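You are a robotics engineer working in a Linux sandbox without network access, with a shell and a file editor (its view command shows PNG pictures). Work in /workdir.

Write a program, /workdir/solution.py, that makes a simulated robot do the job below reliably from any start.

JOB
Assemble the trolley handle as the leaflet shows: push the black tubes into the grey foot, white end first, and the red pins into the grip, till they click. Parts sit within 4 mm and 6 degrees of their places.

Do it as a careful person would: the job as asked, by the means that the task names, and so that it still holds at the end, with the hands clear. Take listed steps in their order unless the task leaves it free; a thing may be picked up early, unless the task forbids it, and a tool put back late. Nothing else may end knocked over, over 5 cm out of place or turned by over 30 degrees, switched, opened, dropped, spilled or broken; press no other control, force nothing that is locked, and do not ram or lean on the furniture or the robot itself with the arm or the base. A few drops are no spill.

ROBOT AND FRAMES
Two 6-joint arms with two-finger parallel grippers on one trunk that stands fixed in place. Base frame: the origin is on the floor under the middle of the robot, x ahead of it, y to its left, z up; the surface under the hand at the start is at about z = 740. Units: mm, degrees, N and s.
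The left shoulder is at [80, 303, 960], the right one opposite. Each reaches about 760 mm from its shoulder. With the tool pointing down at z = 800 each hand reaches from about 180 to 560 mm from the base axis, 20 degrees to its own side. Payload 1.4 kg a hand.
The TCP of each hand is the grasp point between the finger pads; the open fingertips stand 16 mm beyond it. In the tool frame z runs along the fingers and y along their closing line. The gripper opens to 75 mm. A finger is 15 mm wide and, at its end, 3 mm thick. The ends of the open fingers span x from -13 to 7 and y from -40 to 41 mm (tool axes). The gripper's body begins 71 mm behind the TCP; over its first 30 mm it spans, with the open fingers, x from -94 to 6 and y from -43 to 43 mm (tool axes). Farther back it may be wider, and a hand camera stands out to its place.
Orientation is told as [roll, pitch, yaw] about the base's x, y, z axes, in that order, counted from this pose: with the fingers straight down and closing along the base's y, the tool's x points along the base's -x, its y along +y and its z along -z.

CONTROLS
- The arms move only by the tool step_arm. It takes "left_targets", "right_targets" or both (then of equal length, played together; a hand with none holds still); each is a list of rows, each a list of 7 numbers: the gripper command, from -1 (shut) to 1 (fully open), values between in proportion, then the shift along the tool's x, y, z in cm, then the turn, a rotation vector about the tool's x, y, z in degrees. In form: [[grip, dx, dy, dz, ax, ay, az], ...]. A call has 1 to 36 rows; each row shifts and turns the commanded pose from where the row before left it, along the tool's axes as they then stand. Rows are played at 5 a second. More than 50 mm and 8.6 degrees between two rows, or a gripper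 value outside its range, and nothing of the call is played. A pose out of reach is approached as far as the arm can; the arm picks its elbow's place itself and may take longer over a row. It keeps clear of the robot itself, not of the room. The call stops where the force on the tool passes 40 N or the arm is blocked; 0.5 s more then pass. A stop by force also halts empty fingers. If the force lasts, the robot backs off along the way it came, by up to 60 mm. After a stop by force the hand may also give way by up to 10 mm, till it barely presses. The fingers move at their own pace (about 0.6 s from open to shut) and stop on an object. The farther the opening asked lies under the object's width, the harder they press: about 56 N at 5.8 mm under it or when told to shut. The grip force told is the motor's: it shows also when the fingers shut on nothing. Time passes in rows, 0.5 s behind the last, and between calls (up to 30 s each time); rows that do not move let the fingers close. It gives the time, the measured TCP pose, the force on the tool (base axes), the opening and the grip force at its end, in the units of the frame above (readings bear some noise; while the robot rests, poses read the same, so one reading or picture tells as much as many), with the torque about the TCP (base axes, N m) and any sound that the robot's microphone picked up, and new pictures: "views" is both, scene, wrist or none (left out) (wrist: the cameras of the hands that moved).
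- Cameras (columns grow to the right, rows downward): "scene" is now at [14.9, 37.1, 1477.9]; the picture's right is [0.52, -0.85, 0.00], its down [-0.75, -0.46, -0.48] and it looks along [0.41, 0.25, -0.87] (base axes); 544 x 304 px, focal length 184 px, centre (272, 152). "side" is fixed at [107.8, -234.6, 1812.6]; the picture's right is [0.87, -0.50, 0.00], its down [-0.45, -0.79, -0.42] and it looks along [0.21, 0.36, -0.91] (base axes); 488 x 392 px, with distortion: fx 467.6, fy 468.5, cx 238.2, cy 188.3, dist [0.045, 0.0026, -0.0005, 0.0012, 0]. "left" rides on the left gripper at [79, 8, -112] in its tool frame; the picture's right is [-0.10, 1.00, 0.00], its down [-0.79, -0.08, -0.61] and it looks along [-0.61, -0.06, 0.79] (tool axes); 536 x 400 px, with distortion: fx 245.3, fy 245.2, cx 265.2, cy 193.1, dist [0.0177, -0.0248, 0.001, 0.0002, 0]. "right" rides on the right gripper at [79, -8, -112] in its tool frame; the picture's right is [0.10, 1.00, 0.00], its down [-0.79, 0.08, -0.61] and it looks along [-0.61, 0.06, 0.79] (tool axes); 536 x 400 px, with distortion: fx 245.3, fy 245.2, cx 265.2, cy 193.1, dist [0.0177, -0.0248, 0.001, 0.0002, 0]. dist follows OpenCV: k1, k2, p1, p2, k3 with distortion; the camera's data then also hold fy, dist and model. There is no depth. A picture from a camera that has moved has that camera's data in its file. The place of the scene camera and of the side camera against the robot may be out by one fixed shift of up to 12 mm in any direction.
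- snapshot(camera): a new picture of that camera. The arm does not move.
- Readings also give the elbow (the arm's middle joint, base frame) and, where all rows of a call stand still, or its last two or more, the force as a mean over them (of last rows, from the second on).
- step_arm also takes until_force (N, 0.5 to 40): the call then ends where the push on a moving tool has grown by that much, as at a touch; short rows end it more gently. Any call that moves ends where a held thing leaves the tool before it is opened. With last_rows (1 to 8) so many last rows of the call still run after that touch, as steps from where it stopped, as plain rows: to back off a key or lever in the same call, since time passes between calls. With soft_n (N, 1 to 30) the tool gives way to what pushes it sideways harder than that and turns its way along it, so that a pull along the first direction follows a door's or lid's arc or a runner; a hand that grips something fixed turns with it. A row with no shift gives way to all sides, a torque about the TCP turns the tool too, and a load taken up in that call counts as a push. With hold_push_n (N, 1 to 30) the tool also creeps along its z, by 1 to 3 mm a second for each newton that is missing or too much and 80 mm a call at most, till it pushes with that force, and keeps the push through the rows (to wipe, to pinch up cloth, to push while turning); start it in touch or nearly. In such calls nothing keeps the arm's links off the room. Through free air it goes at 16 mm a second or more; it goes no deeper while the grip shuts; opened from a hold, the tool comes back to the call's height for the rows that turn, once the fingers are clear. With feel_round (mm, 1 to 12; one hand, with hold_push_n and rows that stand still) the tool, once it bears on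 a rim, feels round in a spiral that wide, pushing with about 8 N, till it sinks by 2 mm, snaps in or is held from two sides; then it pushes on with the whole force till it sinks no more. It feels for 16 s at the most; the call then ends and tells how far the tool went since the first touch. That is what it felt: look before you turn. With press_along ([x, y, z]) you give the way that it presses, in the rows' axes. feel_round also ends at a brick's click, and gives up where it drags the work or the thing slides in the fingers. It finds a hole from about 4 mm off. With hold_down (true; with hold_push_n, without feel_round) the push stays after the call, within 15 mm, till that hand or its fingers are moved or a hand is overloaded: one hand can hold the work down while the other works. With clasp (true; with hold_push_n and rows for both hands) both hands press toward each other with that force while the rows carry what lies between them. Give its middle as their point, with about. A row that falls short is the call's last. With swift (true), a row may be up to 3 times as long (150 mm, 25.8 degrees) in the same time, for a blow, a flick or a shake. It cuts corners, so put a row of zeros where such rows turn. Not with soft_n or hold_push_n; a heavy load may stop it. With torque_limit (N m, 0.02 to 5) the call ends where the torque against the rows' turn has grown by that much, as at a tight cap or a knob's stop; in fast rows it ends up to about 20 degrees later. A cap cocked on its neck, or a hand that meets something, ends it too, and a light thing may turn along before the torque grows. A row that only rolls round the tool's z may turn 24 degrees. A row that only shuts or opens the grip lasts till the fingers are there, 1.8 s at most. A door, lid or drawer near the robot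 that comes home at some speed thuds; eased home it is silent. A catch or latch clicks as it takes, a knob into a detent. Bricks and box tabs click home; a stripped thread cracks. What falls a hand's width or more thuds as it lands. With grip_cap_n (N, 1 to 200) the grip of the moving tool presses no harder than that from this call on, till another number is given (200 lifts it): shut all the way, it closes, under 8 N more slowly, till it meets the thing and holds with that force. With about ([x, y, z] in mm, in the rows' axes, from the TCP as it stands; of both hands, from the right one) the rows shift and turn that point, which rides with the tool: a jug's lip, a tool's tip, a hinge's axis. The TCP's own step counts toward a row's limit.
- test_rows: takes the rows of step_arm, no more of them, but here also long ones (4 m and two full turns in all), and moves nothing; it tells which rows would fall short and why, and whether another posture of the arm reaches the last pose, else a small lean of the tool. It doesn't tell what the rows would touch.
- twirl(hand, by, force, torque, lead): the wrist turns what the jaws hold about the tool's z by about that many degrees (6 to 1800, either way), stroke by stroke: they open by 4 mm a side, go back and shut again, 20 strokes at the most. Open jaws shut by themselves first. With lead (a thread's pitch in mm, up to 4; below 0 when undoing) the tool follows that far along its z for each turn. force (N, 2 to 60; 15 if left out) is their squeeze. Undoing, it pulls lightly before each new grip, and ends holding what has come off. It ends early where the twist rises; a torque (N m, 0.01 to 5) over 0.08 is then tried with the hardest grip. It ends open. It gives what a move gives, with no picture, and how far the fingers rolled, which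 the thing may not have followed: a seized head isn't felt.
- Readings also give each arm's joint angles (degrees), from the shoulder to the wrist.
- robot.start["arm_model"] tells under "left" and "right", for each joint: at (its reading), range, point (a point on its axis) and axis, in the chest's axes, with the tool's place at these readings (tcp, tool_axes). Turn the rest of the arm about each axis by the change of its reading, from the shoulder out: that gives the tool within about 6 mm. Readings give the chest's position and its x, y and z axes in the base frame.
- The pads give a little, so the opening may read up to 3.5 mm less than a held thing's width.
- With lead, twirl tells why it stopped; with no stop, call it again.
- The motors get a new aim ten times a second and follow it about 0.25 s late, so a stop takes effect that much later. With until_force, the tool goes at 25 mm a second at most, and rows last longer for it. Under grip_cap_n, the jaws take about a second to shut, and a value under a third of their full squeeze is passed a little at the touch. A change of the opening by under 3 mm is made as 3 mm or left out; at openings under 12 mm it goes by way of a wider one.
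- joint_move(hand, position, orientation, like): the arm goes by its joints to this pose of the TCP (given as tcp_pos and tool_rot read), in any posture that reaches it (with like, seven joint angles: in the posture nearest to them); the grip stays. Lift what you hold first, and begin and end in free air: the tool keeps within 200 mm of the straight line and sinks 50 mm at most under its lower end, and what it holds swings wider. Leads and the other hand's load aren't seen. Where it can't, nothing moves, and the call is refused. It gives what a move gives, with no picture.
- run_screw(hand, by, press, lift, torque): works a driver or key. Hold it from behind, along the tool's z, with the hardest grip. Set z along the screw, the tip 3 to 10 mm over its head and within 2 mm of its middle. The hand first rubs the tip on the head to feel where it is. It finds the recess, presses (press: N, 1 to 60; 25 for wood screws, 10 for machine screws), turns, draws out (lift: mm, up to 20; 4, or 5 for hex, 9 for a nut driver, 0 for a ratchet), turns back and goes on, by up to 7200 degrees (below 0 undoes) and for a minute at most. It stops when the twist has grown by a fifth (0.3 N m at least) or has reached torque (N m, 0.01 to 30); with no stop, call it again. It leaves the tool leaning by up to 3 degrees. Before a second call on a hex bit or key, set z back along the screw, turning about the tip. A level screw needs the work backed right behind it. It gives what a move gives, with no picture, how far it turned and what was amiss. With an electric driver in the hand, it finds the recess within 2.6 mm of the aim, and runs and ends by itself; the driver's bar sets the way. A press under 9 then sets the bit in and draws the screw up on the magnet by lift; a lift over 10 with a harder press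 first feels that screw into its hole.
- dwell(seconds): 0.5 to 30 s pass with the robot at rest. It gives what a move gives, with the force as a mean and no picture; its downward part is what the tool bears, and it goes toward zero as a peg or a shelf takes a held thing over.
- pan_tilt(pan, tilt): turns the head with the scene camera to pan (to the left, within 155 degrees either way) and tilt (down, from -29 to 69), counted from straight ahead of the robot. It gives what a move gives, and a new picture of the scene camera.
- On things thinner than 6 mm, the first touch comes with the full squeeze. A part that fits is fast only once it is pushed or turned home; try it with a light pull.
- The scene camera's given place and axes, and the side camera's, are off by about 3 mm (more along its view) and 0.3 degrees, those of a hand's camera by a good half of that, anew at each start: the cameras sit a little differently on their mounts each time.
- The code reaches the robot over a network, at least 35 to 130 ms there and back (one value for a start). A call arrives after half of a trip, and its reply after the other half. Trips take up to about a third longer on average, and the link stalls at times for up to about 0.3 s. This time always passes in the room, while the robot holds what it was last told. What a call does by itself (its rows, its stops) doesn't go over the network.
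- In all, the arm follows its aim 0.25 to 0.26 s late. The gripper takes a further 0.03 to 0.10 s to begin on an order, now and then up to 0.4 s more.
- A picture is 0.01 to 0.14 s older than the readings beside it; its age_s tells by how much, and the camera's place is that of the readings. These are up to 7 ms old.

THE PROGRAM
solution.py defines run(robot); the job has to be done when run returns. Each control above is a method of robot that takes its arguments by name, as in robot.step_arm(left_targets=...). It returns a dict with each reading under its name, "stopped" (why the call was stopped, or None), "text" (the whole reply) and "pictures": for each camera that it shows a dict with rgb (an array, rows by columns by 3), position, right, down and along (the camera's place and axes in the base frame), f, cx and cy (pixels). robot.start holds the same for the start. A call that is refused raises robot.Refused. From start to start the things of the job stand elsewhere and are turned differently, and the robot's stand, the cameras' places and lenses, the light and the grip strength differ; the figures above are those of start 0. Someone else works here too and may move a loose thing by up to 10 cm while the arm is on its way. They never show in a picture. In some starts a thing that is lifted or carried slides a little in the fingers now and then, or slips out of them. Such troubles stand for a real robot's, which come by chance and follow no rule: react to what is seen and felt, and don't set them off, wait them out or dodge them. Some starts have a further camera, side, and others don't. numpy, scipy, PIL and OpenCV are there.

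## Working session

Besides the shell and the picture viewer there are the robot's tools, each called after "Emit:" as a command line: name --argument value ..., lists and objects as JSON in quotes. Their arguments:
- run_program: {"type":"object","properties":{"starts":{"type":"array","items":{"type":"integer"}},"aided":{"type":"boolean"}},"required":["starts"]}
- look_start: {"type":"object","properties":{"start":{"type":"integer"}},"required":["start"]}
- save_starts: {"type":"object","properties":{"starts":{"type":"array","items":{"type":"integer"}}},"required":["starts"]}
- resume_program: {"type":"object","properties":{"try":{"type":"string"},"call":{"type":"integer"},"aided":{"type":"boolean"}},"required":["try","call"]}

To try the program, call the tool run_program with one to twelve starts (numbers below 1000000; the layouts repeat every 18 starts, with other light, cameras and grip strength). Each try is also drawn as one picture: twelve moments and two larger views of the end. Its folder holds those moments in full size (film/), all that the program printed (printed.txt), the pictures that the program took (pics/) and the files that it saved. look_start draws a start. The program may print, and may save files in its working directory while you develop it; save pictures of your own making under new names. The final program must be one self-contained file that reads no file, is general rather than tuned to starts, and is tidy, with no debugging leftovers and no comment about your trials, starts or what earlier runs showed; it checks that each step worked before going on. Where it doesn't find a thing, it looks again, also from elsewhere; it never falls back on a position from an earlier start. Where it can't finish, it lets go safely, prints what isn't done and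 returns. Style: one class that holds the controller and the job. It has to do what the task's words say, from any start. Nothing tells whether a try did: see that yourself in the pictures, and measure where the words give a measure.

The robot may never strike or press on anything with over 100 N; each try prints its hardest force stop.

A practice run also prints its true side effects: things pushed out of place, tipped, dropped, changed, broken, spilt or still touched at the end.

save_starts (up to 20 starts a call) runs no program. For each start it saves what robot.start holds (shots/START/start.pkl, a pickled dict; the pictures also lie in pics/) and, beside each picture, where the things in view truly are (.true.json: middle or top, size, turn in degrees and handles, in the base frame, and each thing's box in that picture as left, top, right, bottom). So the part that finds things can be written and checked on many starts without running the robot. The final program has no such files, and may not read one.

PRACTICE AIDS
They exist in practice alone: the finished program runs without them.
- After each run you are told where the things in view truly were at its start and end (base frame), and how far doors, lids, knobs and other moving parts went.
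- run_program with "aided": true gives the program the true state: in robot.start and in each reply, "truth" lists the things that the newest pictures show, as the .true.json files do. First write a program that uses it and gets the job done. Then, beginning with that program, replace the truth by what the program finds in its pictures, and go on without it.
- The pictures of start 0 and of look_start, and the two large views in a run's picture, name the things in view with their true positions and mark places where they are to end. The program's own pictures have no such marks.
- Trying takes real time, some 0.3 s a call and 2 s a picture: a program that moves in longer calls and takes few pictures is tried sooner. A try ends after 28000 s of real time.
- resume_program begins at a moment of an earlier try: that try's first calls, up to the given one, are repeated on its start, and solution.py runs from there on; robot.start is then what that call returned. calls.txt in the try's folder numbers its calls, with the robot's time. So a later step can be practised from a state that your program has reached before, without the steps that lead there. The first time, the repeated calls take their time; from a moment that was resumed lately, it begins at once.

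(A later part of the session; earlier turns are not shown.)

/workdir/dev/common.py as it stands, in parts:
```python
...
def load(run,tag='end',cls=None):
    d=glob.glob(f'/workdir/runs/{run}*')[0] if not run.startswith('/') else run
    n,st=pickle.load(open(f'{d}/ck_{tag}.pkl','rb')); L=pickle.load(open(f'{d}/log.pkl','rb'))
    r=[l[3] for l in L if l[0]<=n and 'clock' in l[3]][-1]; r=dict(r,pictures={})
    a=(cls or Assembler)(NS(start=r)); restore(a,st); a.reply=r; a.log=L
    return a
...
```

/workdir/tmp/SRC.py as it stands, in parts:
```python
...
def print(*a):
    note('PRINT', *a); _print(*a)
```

View /workdir/tmp/stops.png

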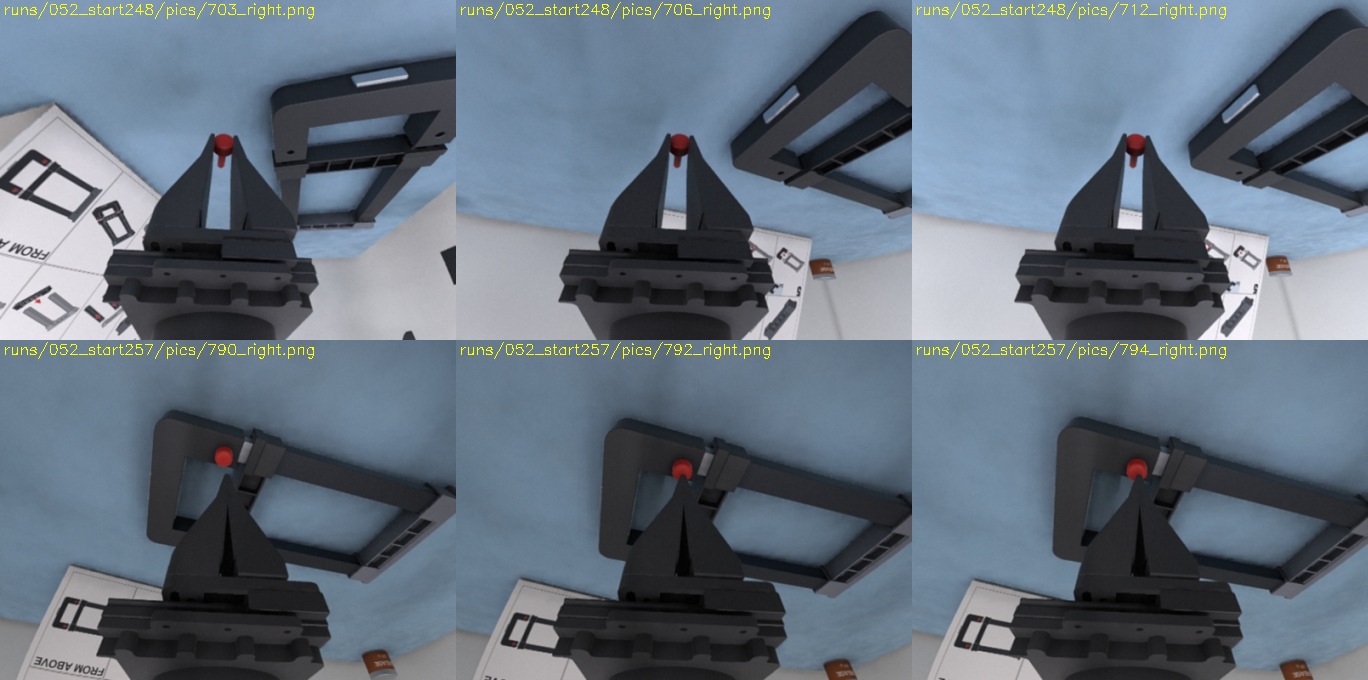

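```bash
cd /workdir && sed -n '/    def shift_part/,/    def spots/p' solution.py | head -70; sed -n '/    def move/,/    def settle/p' solution.py; sed -n '/    def check_hold/,/^$/p;/    def lift/,/^$/p;/    def let_go/,/^$/p' solution.py; python3 - <<'E'
import json,numpy as np
for n in (697,699,703,706,712,719):
    d=json.load(open(f'runs/052_start248/pics/{n}_right.json'))
    print(n,np.round(d['position'],1),np.round(d['along'],2))
E
```

```text
    def shift_part(self, hand, name, hold, T):
        """Carry a part to a place on the table."""
        self.make_way(hand)
        self.grasp(hand, name, [hold])
        self.lift(hand, name)
        self.lay_down(hand, name, T)

    def lay_down(self, hand, name, T):
        self.travel(hand, self.tool_for(hand, name, shift(0, 0, HOVER - 10) @ T))
        self.check_hold(hand, name, insist=False)
        self.move(hand, self.tool_for(hand, name, shift(0, 0, 6) @ T))
        self.settle(hand, self.tool_for(hand, name, shift(0, 0, 6) @ T), tolerance=2)
        self.move(hand, self.tool_for(hand, name, shift(0, 0, -2) @ T), 3)
        self.release(hand)
        self.look(hand, [name])

    def let_go(self, hand):
        """Empty a hand without harm, whatever it was doing, and raise it."""
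        arm = self.frames[hand]
        name = next((self.root(name) for name in self.load_of(hand)), None)
        if name and not self.gripped(hand) and self.frames[name].line is None:
            T = self.pose(name)
            self.attach(name, None)
            self.lay(name, T, 8, 6)
            self.frames[name].missed, self.frames[name].dropped, arm.burden = self.reply['clock'], True, None
        elif name and arm.burden is not None:
            self.make_way(hand)
            T, world = self.pose(name), self.surroundings(hand, [name])
            spots = self.spots(name, flat(T[0, 3], T[1, 3], 0, yaw_of(T)), ())
            for spot in spots[self.spare(hand, spots @ arm.hold.G) > 5][:200]:
                if self.room(hand, spot @ arm.hold.G, arm.width + 14, world) > 4:
                    return self.lay_down(hand, name, spot)
        if self.pose(hand)[2, 3] < TABLE + 70:
            self.release(hand)

    # ---- making room

    def open_ground(self, but, keep_out=()):
        """For each cell of the table, how far it is from the table's edge, from ground not yet seen and from anything on it."""
        free = self.table & (self.mat | self.surveyed)
        for solid in [*self.fixtures, *self.gaps, *keep_out]:
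            cv2.fillConvexPoly(free, cv2.convexHull(np.stack(cell_of(solid)[::-1], -1).astype(np.int32)), 0)
        for name in self.known():
            if name not in but:
                footprint(self.frames[name].shape, self.pose(name), free, value=0)
        return cv2.distanceTransform(free, cv2.DIST_L2, 5) * CELL

    def spots(self, name, near, keep_out):
    def move(self, hand, T, pace=10.0):
        self.follow({hand: glide(hand, self.pose(hand), T, pace) + [T]})

    def set_jaws(self, hand, width):
        self.grip[hand] = float(np.clip(width / 37.5 - 1, -1, 1))
        self.step({hand: [[self.grip[hand]] + [0.0] * 6] * 2})

    def look(self, hand, first=()):
        self.step({hand: [[self.grip[hand]] + [0.0] * 6]}, views='wrist')
        return self.study(hand, first)

    # ---- keeping clear

    def load_of(self, hand):
        return [name for name in self.known() if self.holder(name) == hand]

    def surroundings(self, hand=None, but=()):
        """All that an arm has to keep clear of; without a hand, the other arm is taken to be out of the way."""
        things = [apply(self.pose(name), solid) for name in self.known() if name not in but
                  for solid in self.frames[name].shape.bulk.solids]
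        rest = [BASE_PLATE] + self.walls + self.gaps + (self.fixtures or [])
        if hand:
            other = self.frames[OTHER[hand]]
            rest += [apply(self.pose(OTHER[hand]), solid) for solid in finger_solids(other.width) + PALM]
            base = self.pose(OTHER[hand] + ' base') @ inv(arm_base(OTHER[hand]))
            rest += [apply(base, solid) for solid in arm_solids(OTHER[hand], other.true_q)]
        return faces_of(things + rest, [0] * len(things) + [6] * len(rest))

    def spare(self, hand, T):
        q = self.true_joints(hand, T)
        return np.minimum(spare_of(q - self.frames[hand].errors[:6] - JOINT_GIVE * (0, 8, 5, 0, 0, 0)), q[..., 2] - JOINT_LOW[2])

    def fingers(self, T, width):
        return apply(T, self.finger_skin + np.sign(self.finger_skin) * (0, width / 2, 0))

    def room(self, hand, T, width, world, cargo=np.zeros((0, 3))):
        """The least clearance of a hand at T and of the points that it carries; negative where it would touch."""
        frames = joint_frames(hand, self.true_joints(hand, T))
        base = T @ inv(frames[-1])
        body = np.vstack([apply(base @ frames[k], points) for k, points in self.arm_skin])
        near = np.vstack([self.fingers(T, width), apply(T, cargo)])
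        return min(distance_to(world, near).min(), distance_to(world, body).min() - 3, body[:, 2].min() - TABLE - 4)

    def allowed(self, hand, poses):
        """Whether the robot would lead a hand through these poses without stopping short of its own body."""
        path = self.commands(hand, poses)[0][::-(len(poses) // 35 + 1)][::-1]
        way = [self.command[hand]] + [forward(hand, q) for q in path]
        return 'short' not in self.call('test_rows', **{hand + '_targets': [self.row(hand, A, B) for A, B in zip(way, way[1:])]})['text']

    def routes(self, hand, start, T):
        """Stops that might lead a hand from one pose to another: plain ways at rising heights, then ways that turn the tool elsewhere."""
        ends, ready = [shift(max(NEAR_BODY - P[0, 3], 0)) @ drawn_in(hand, P) for P in (start, T)], ready_pose(hand, 0)
        plain = [[start, T], ends, [start, *ends, T], [start, ends[0], ready, ends[1], T], [ends[0], ready, ends[1]]]
        line = glide(hand, start, T)
        wide = [[start, shift(*(x, y * SIDE[hand], 0) - P[:3, 3]) @ P, T]
                for P in (T, line[len(line) // 2], start) for x in (300, 380) for y in (300, 150, 450)]
        for lift, via in [*product((0, 30, 70, 140, 220), plain), *product((40, 100), wide)]:
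            top = min(start[2, 3], T[2, 3]) + lift
            yield [start] + [shift(0, 0, max(top - P[2, 3], 0)) @ P for P in via] + [T]

    def way_to(self, hand, T):
        """Legs of tool poses that lead to T over whatever lies between, or none."""
        load, start = self.load_of(hand), self.pose(hand)
        cargo = np.vstack([np.zeros((0, 3))] + [apply(self.pose(name, hand), self.frames[name].shape.skin) for name in load])
        world, width = self.surroundings(hand, load), self.frames[hand].width
        room = min(self.room(hand, end, width, world, cargo) for end in (start, T)) - 1
        spare = min(0, *(self.spare(hand, end) for end in (start, T))) - 1
        for margin, stops in product(sorted({min(room, 11), min(room, 4)}, reverse=True), self.routes(hand, start, T)):
            legs = [glide(hand, A, B) for A, B in zip(stops, stops[1:]) if np.abs(A - B).max() > 1e-3] or [[T]]
            poses = sum(legs, [])
            if (self.spare(hand, np.array(poses)).min() > spare and all(self.room(hand, P, width, world, cargo) > margin for P in poses)
                    and self.allowed(hand, poses)):
                return [poses] if len(poses) < 34 else legs
        return []

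    def travel(self, hand, T, way=None):
        way = way or self.way_to(hand, T)
        if not way:
            raise Trouble('no free way for the %s hand' % hand)
        for leg in way:
            self.follow({hand: leg + [leg[-1]]})

    def park(self, hand):
        if np.linalg.norm(self.pose(hand)[:3, 3] - PARKED[hand][:3]) > 50:
            self.travel(hand, pointing(*PARKED[hand]))

    def make_way(self, hand):
        if not self.load_of(OTHER[hand]):
            self.park(OTHER[hand])

    # ---- finding things

    def overview(self, names):
        """Look over the whole table with the head, the free hands out of the way."""
        for hand in HANDS:
            if not self.load_of(hand):
                self.park(hand)
        self.take(self.call('pan_tilt', pan=0, tilt=58))
        self.read_scene(names)

    def peek(self, hand, point, yaw=0.0, distance=230.0, first=(), lean=0.0, margin=20.0):
        """Bring a hand's camera over a point and study the picture."""
        world, plate, eye = self.surroundings(hand), faces_of([BASE_PLATE]), self.pose(hand + ' eye', hand)[:3, 3]
        angles = sorted(product(range(-135, 136, 15), (0, -20, 20, 40, 55)), key=lambda v: abs(v[0] - yaw) + 2 * abs(v[1] - lean))
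        poses = (pointing(*point, swing, tilt) @ shift(*-eye - distance * np.array([-0.36, 0, 0.93])) for swing, tilt in angles)
        poses = (T for T in poses if T[2, 3] > TABLE + 60 and not ray_hits(plate, apply(T, eye), point[None], 1, 20)[0])
        free = (T for T in poses if self.spare(hand, T) > 8 and self.room(hand, T, self.frames[hand].width, world) > margin)
        for T in islice(free, 5):
            way = self.way_to(hand, T)
            if way:
                self.travel(hand, T, way)
                view = self.look(hand, first)
                if any(self.frames[name].seen == view.clock for name in self.known()):
                    self.note_mat(view)
                    self.note_gaps()
                return view
        return None

    def nearer_hand(self, point):
        free = [hand for hand in HANDS if not self.load_of(hand)]
        hand = max(free, key=lambda hand: SIDE[hand] * (point[1] - 100))
        self.make_way(hand)
        if self.frames[hand].width > 5:
            self.set_jaws(hand, 0)
        return hand

    def doubtful(self, names=THINGS):
        return [name for name in names if self.frames[name].seen <= self.frames[name].missed and self.frames[name].parent is None]

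    def survey(self):
        """Find all things, and learn both arms' errors from several views of them."""
        self.overview(THINGS)
        for number, name in enumerate(sorted(self.known(), key=lambda name: (self.pose(name)[1, 3] < 100, THINGS.index(name)))):
            point = self.pose(name)[:3, 3]
            hand = self.nearer_hand(point)
            self.peek(hand, point, (0, 50, -50, -85)[number % 4] * SIDE[hand], 300 if kind_of(name) != 'pin' and number % 4 == 0 else 230)
        self.search(self.doubtful())

    def search(self, names):
        """Seek lost things: where they were, from the head, and then all over the table. What shows up aside gets a closer look."""
        spots = [self.pose(name)[:3, 3] for name in names if self.frames[name].T is not None]
        spots += [None] + [np.array([x, y, TABLE]) for x in (195, 385, 575) for y in (450, 270, 90, -90, -270, -450)]
        while spots and self.doubtful(names):
            spot, lost = spots.pop(0), self.doubtful(names)
            if spot is None:
                for name in lost:
                    self.put(name, None, None, np.zeros(6))
                self.overview(lost)
                spots = [self.pose(name)[:3, 3] for name in lost if self.frames[name].T is not None] + spots
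                continue
            view = self.peek(self.nearer_hand(spot), spot, distance=280)
            for name in [name for name in lost if view and (self.frames[name].seen == view.clock or self.refind(view, name))]:
                body, back, point = self.frames[name].shape.bulk, inv(self.pose(name)), self.pose(name)[:3, 3]
                self.fixtures = [solid for solid in self.fixtures if distance_to(body, apply(back, [solid.mean(0)]))[0] > 35]
                self.note_gaps()
                if self.doubtful([name]) or np.linalg.norm(point - spot) > 60:
                    self.peek(self.nearer_hand(point), point, distance=280)
        lost = [name for name in self.doubtful(names) if name in PARTS]
        if lost:
            raise Trouble('cannot find ' + ', '.join(lost))

    # ---- taking and laying down

    def holds(self, name, places=None, tilts=(0, 15, -15, 30, -30, 40), sides=(0, 180), leans=(0,)):
        """Ways to hold a part. G is the TCP in its frame once gripped; the hand, which may lean, comes by `over` and `near` to `at`."""
        shape, found = self.frames[name].shape, []
        for (x, y, yaw, width), tilt, side in product(places or PLACES[kind_of(name)], tilts, sides):
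            reach = shape.rest * (0.93 if shape.colour == 'red' else 2 / 3) - 5.5 * abs(np.sin(np.radians(tilt)))
            G = pointing(x, y, 0, yaw + side, tilt) @ shift(0, 0, reach / np.cos(np.radians(tilt)) - 15.5)
            if min(distance_to(shape.bulk, self.fingers(G @ shift(error), width + 2)).min() for error in (-4, 4)) > 0:
                for lean in leans:
                    askew = shift(0, 0, abs(lean) / 6) @ turn('y', lean)
                    near, over = shift(0, 0, 2 * shape.rest + 4), shift(2 * lean, 0, HOVER - 1.2 * abs(lean))
                    cost = (np.hypot(x, y) / 25 + 4 * (abs(x) == SOCKET and yaw == 0) + abs(tilt) / 10 + (tilt < 0) + abs(lean)
                            + 6 * (shape.colour == 'red' and yaw == 0))
                    found.append(NS(G=G, at=askew @ G, near=askew @ near @ G, over=askew @ over @ G,
                                    width=width, across=int(yaw == 0), cost=cost))
        return found

    def mishaps(self, T):
        """How often the present step has failed with the tool about here."""
        return sum(np.abs(to_twist(inv(P) @ T)).max() < 12 for P in self.failed_grasps)

    def rate(self, hand, hold, T, world):
        """What speaks against holding a part that lies at T in this way, and how far the jaws may open there."""
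        poses = T @ np.array([hold.at, hold.near, hold.over])
        spare = self.spare(hand, poses).min()
        mishaps = self.mishaps(poses[0])
        for gap in (11, 7, 4) if spare > 2 and mishaps < 2 else ():
            room = min(self.room(hand, P, hold.width + 2 * gap, world) for P in poses)
            if room > (6 if gap > 4 else 1.5):
                return (11 - gap) + max(8 - room, 0) + max(15 - spare, 0) / 2 + 7 * mishaps, hold.width + 2 * gap
        return np.inf, 0

    def clear_of_body(self, hand, hold, T):
        """Whether the robot lets a hand come down to a hold near its own trunk, with something to spare."""
        over, ready = T @ hold.over, ready_pose(hand, TABLE + 120)
        if over[0, 3] > NEAR_BODY:
            return True
        self.make_way(hand)
        if abs(self.frames[hand].width - NARROW) > 4:
            self.set_jaws(hand, NARROW)
        down = [shift(-5) @ T @ (A + share * (B - A)) for A, B in ((hold.over, hold.near), (hold.near, hold.at))
                for share in (0, 0.33, 0.67, 1)]
        there = glide(hand, self.pose(hand), ready, 90) + glide(hand, ready, shift(NEAR_BODY - over[0, 3]) @ over, 90)
        return self.allowed(hand, there + down)

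    def ranked(self, hand, holds, T, world):
        """The holds that will do for a part at T, the best first."""
        queue, holds = [], sorted(holds, key=lambda hold: -hold.cost)
        while queue or holds:
            if holds and (not queue or holds[-1].cost < queue[0].total):
                hold = holds.pop()
                cost, opening = self.rate(hand, hold, T, world)
                if opening:
< truncated lines 265-745 >
...e in on the table.
        """
        depth, high = SEATS[kind_of(name)][1], dict(outer=1.5, inner=0.8, pin=0).get(kind_of(name), 3)
        firm, least = (4, 5.5) if kind_of(name) == 'pin' else (0.8, 8.5)
        sideways = [(across, 0) for across in (-0.7, -2.2, -3.5, 0.8, -2.2, -0.7, 2.2, -3.5, -1.5, 0)]
        around = [(0, 0), (0, 0), (0, 1.5), (1.5, 0), (-1.5, 0), (0, -1.5), (1.5, 1.5), (-1.5, 1.5), (1.5, -1.5), (-1.5, -1.5)]
        for across, up in sideways if x == 0 else around:
            self.aim(name, x, depth + 4, (across, high + up))
            for way_in, force in ((3, 0), (8, 0.3), (14, firm)):
                height = -2 if x == 0 else (up + high) * (force == 0)
                self.shove(name, x, depth - way_in, force, (across, height))
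                if self.offset(name, x)[1] > depth - way_in + 5.5:
                    break
            self.watch(name)
            offset = self.offset(name, x)
            if offset[1] < depth - least and np.abs(offset[::2]).max() < 3:
                self.frames[name].line, self.frames['right'].burden, self.snapped = x, None, False
                return
            self.shove(name, x, depth + 6, 0)
        raise Trouble('the %s does not find its way in' % name)

    def slide(self, name, x, goal):
        """Push an entered part on to about a gap from its seat, no harder than it takes."""
        force = 1.5
        while self.offset(name, x)[1] > goal + 5:
            if force > 17:
                raise Trouble('the %s sticks' % name)
            step = min(self.offset(name, x)[1] - goal, 45)
            if self.shove(name, x, self.offset(name, x)[1] - step, force) < step / 2:
                force += 3
                self.watch(name)

    def push_home(self, name, x):
        """Press a part that has no latch till it goes no farther."""
        for force in (4, 7, 9, 11):
            if self.shove(name, x, min(self.offset(name, x)[1] - 2, 0), force) < 1 and force > 4:
                break

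    def pressing_holds(self, name):
        """Where the shut fingertips go to press: into a black tube's open end, or onto a pin's head."""
        if kind_of(name) == 'pin':
            return [shift(0, -15.5, 0) @ turn('y', spin) @ turn('x', -90) @ turn('y', -tilt) @ shift(-5 * (tilt > 0), 0, -16)
                    for tilt in (0, 12, 22, 32) for spin in range(0, 360, 30)]
        return [pointing(0, -110, 0, 90 + swing, tilt) @ turn('z', roll) @ shift(0, 0, -16)
                for tilt in (55, 50, 45) for swing, roll in ((0, 90), (-12, 85), (-24, 80))]

    def snap_home(self, name, x):
        """Press a black tube or a pin from behind till it snaps in: harder each time, and against any drift of the fingertips."""
        thing, world = self.frames[name], self.surroundings('right', [name])
        ways = [(min(self.spare('right', self.pose(name) @ G), 20) - number / 10, G) for number, G in enumerate(self.pressing_holds(name))
                if self.room('right', self.seat(name, x) @ G, 0, world) > 4]
        self.set_jaws('right', 0)
        for spare, G in sorted(ways, key=lambda way: -way[0])[:9]:
            behind = shift(0, 0, 12) @ self.pose(name) @ shift(0, -25, 0) @ G
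            route = spare > 2 and self.way_to('right', behind)
            if route:
                break
        else:
            self.make_room(apply(self.seat(name, x), block((-50, 130), (-260, -115), (-13, 13))))
            raise Trouble('no way to press the %s' % name)
        self.travel('right', behind, route)
        skew = np.array([0, -0.07 * (kind_of(name) == 'outer')])
        for force in np.add((18, 23, 27, 31) if kind_of(name) == 'outer' else (13, 18, 24, 30), thing.stiff):
            for gap in (14, 11, 0):
                if self.look('right', self.members(name)).clock == thing.missed:
                    raise Trouble('the %s is not where it was' % name)
                T = self.pose(name) @ shift(0, -gap, 0) @ G
                self.move('right', T, 5)
                if gap:
                    self.settle('right', T, (0, 0, 16))
            line = shift(*apply(T, (0, 0, 16)) - self.seat(name, x)[:3, 3]) @ self.seat(name, x)
            try:
                self.press(T, line, max(self.offset(name, x)[1], 2), force, skew)
            finally:
                if self.snapped:
                    self.mount(name, self.seat(name, x), [0.2, 0.3, 0.2, 0.1, 0.1, 0.1])
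                    thing.home = True
            skew -= np.clip(apply(inv(line) @ self.pose('right'), (0, 0, 16))[::2] / 80, -0.08, 0.08)
            self.move('right', self.pose(name) @ shift(0, -16, 0) @ G, 5)
            if self.snapped:
                return self.move('right', shift(0, 0, 30) @ self.pose('right'))
            self.loosen(name, [0, 2, 0, 0, 0, 0])
        thing.stiff = min(thing.stiff + 2.5, 5)
        raise Trouble('the %s does not snap in' % name)

    def doubt_work(self):
        """Allow for the joined parts having given a little, so that the next pictures can set them right."""
        for name in self.members('foot'):
            if self.frames[name].line is not None:
                self.loosen(name, [0.4, 1.2, 0.2, 0.1, 0.1, 0.6 if self.frames[name].line == 0 else 0.1])

    def review(self, name):
        """Look how far an entered part is from its seat, on its worse side. One that is not on its line counts as loose again."""
        thing = self.frames[name]
        for yaw, doubt in ((45, 3), (0, 8), (80, 15)):
            self.loosen(name, [0, doubt, 0, 0, 0, doubt / 4 * (thing.line == 0)])
            rear = apply(self.pose(name), (0, np.array(thing.shape.boxes)[:, 2].min() + 15, 0))
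            view = self.peek('right', rear, yaw, 190, self.members(name))
            if view and thing.seen == view.clock:
                return self.offset(name, thing.line)[1] + SOCKET * abs(self.pose(name, 'foot')[1, 0]) * (thing.line == 0)
            self.doubt_work()
            if self.frames['foot'].seen < self.reply['clock']:
                self.frames['foot'].missed = self.reply['clock']
                self.search(['foot'])
        self.attach(name, None)
        thing.line, thing.home, thing.dropped, thing.missed = None, False, True, self.reply['clock']
        raise Trouble('the %s is not on its line' % name)

    def reaching(self, name, x, start, end, deep=False):
        """The holds with which the right hand can lead a part from one gap to another, at a cost where they barely can."""
        way = np.array([shift(0, 0, up) @ self.seat(name, x, gap) for gap, up in ((start, 25 * (not deep)), (end, 0), (end, HOVER))])
        holds = self.joining_holds(name, deep)
        for hold in holds:
            hold.spare = self.spare('right', way @ hold.G)
            hold.cost += max(20 - hold.spare.min(), 0) / 2
        return [hold for hold in holds if hold.spare[:2].min() > 3]

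    def enter(self, name, x):
        """Bring a tube, the bezel or the grip, and start it on its way."""
        kind, (y, depth) = kind_of(name), SEATS[kind_of(name)]
        self.make_room(self.lane(kind, x, self.pose('foot')), name)
        self.fetch(name, self.reaching(name, x, depth + 20, depth - 30), self.seat(name, x, depth + 30))
        self.travel('right', self.tool_for('right', name, shift(0, 0, 25) @ self.seat(name, x, depth + (55 if kind == 'outer' else 20))))
        self.check_hold('right', name)
        self.steady(x)
        self.move('right', self.tool_for('right', name, shift(0, 0, 4) @ self.seat(name, x, depth + 15)))
        self.engage(name, x)
        self.slide(name, x, self.frames['right'].hold.G[1, 3] + y - SEATS['bezel'][0] + 60 if kind == 'inner' else 2)

    def best_spin(self, name, x, G):
        """How a pin held at G is best turned about its axis on its way into a hole: a rating, negative if no turn will do, and the turn."""
        world, ways = self.surroundings(None, [name]), [(-1, 0)]
        for spin in range(0, 360, 10):
            tools = self.pose('grip') @ np.array([pin_seat(x, gap, spin) for gap in (8, 30, 55)]) @ G
            spare = self.spare('right', tools).min()
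            if spare > 3:
                room = min(self.room('right', T, 13, world) for T in tools)
                ways.append((min(spare, 30) / 5 + min(room, 8) - 100 * (room < 2), spin))
        return max(ways)

    def enter_pin(self, name, x):
        """Stand a pin in its hole in the grip, deep enough to pass the silver tube's wall. The left camera watches its tip."""
        thing, T, holds = self.frames[name], self.pose(name), self.joining_holds(name)
        for hold in holds:
            hold.cost = 14 - self.best_spin(name, x, hold.G)[0]
        self.fetch(name, [hold for hold in holds if hold.cost < 14], flat(T[0, 3], T[1, 3], 0, -70))
        rating, thing.spin = self.best_spin(name, x, self.pose('right', name))
        if rating < 0:
            raise Trouble('no way to stand the %s in its hole' % name)
        self.travel('right', self.tool_for('right', name, self.seat(name, x, 55)))
        self.check_hold('right', name)
        self.move('right', self.tool_for('right', name, self.seat(name, x, 32)), 6)
        self.set_jaws('left', 0)
        self.loosen(name, [0.3, 0.3, 0.3, 2, 0, 2], shift(0, -10, 0))
        self.doubt_work()
        for distance in (190, 230, 280):
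            if self.peek('left', self.seat(name, x, 5)[:3, 3], -40, distance, self.members('foot') + [name], 40, 35):
                break
        self.engage(name, x)
        self.slide(name, x, 6)
        self.doubt_work()

    def join(self, name, x):
        """Put a part in its place and see that it is home. One that has no latch is pushed again unless it clearly is."""
        thing, kind = self.frames[name], kind_of(name)
        latches = kind in ('outer', 'pin')
        if thing.line is None:
            (self.enter_pin if kind == 'pin' else self.enter)(name, x)
            if x != 0:
                self.release('right')
        else:
            gap = self.review(name)
            if (thing.home and gap < 2.5) if latches else -3 < gap < 1:
                return
        if kind == 'pin':
            self.park('left')
            return self.snap_home(name, x)
        self.steady(x)
        if latches:
            self.snap_home(name, x)
        else:
            if self.holder(name) != 'right':
                self.grasp('right', name, self.reaching(name, x, 0, 0, True))
                self.slide(name, x, 8)
            self.push_home(name, x)
            self.release('right')
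        self.release('left')
        if not latches and self.review(name) > (3 if kind == 'grip' else 4):
            raise Trouble('the %s is not home' % name)

    # ---- the job

    def attempt(self, step, *args):
        """Do a step; after trouble, free the hands, find what has moved, and try again. Tells whether it came off."""
        self.failed_grasps = []
        for _ in range(TRIES):
            try:
                if self.troubled:
                    self.recover()
                step(*args)
                return True
            except Exception as why:
                print('Trouble: %s' % why)
                self.troubled = True
        return False

    def recover(self):
        for hand in reversed(HANDS):
            self.let_go(hand)
            if self.frames[hand].adrift:
                self.set_command(hand)
        self.doubt_work()
        self.search(self.doubtful(PARTS))
        self.troubled = False

    def fit_next(self, kind, x):
        """Fill a place with the part that is already on its way there, or else with the nearest of its kind."""
        if self.strayed():
            self.bring_back()
        names = [name for name in PARTS if kind_of(name) == kind and self.frames[name].line in (None, x)]
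        name = min(names, key=lambda name: (self.frames[name].line is None, np.linalg.norm((self.pose(name) - self.seat(name, x))[:2, 3])))
        self.join(name, x)
        self.frames[name].home = True

    def inspect(self):
        """See that the parts fitted last have not undone the others."""
        for name in ('bezel', 'grip', 'pin 1', 'pin 2'):
            self.snapped = False
            self.join(name, self.frames[name].line)

    def clear_hands(self):
        for hand in reversed(HANDS):
            self.let_go(hand)
            self.park(hand)

    def assemble(self):
        steps = [('finding the parts', self.survey), ('placing the foot', self.place_foot)]
        steps += [('fitting the %s at %d mm' % step, self.fit_next, *step) for step in STEPS]
        steps += [('checking the handle', self.inspect)]
        while steps and self.attempt(*steps[0][1:]):
            steps.pop(0)
        undone = [step[0] for step in steps] + ['parking the hands'] * (not self.attempt(self.clear_hands))
        print('Not done: %s.' % ', '.join(undone) if undone else 'The handle is assembled.')


def run(robot):
    Assembler(robot).assemble()
    def lift(self, hand, name):
        arm = self.frames[hand]
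        arm.burden = self.pose(name, hand)[:3, 3]
        self.move(hand, self.pose(hand) @ inv(arm.hold.at) @ (0.15 * arm.hold.at + 0.85 * arm.hold.over), 12)
        self.check_hold(hand, name)

    def check_hold(self, hand, name, insist=True):
        """See that a carried part is still between the fingers, and where."""
        for slack in (2.5, 7):
            if not self.gripped(hand):
                raise Trouble('the %s slipped out' % name)
            self.slacken(name, slack, slack)
            if self.look(hand, [name]).clock == self.frames[name].seen:
                return
        if insist:
            raise Trouble('the %s has shifted in the fingers' % name)

    def let_go(self, hand):
        """Empty a hand without harm, whatever it was doing, and raise it."""
        arm = self.frames[hand]
        name = next((self.root(name) for name in self.load_of(hand)), None)
        if name and not self.gripped(hand) and self.frames[name].line is None:
            T = self.pose(name)
            self.attach(name, None)
            self.lay(name, T, 8, 6)
            self.frames[name].missed, self.frames[name].dropped, arm.burden = self.reply['clock'], True, None
        elif name and arm.burden is not None:
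            self.make_way(hand)
            T, world = self.pose(name), self.surroundings(hand, [name])
            spots = self.spots(name, flat(T[0, 3], T[1, 3], 0, yaw_of(T)), ())
            for spot in spots[self.spare(hand, spots @ arm.hold.G) > 5][:200]:
                if self.room(hand, spot @ arm.hold.G, arm.width + 14, world) > 4:
                    return self.lay_down(hand, name, spot)
        if self.pose(hand)[2, 3] < TABLE + 70:
            self.release(hand)

697 [ 487.2 -110.4  900.4] [ 0.24  0.79 -0.56]
699 [ 488.8 -108.4  860.4] [ 0.24  0.79 -0.56]
703 [ 487.7 -108.8  898.2] [ 0.24  0.8  -0.55]
706 [ 334.4 -116.7  893.9] [ 0.77  0.32 -0.55]
712 [ 335.5 -117.3  888.7] [ 0.78  0.33 -0.53]
719 [ 333.9 -122.   897.3] [ 0.78  0.32 -0.54]
```

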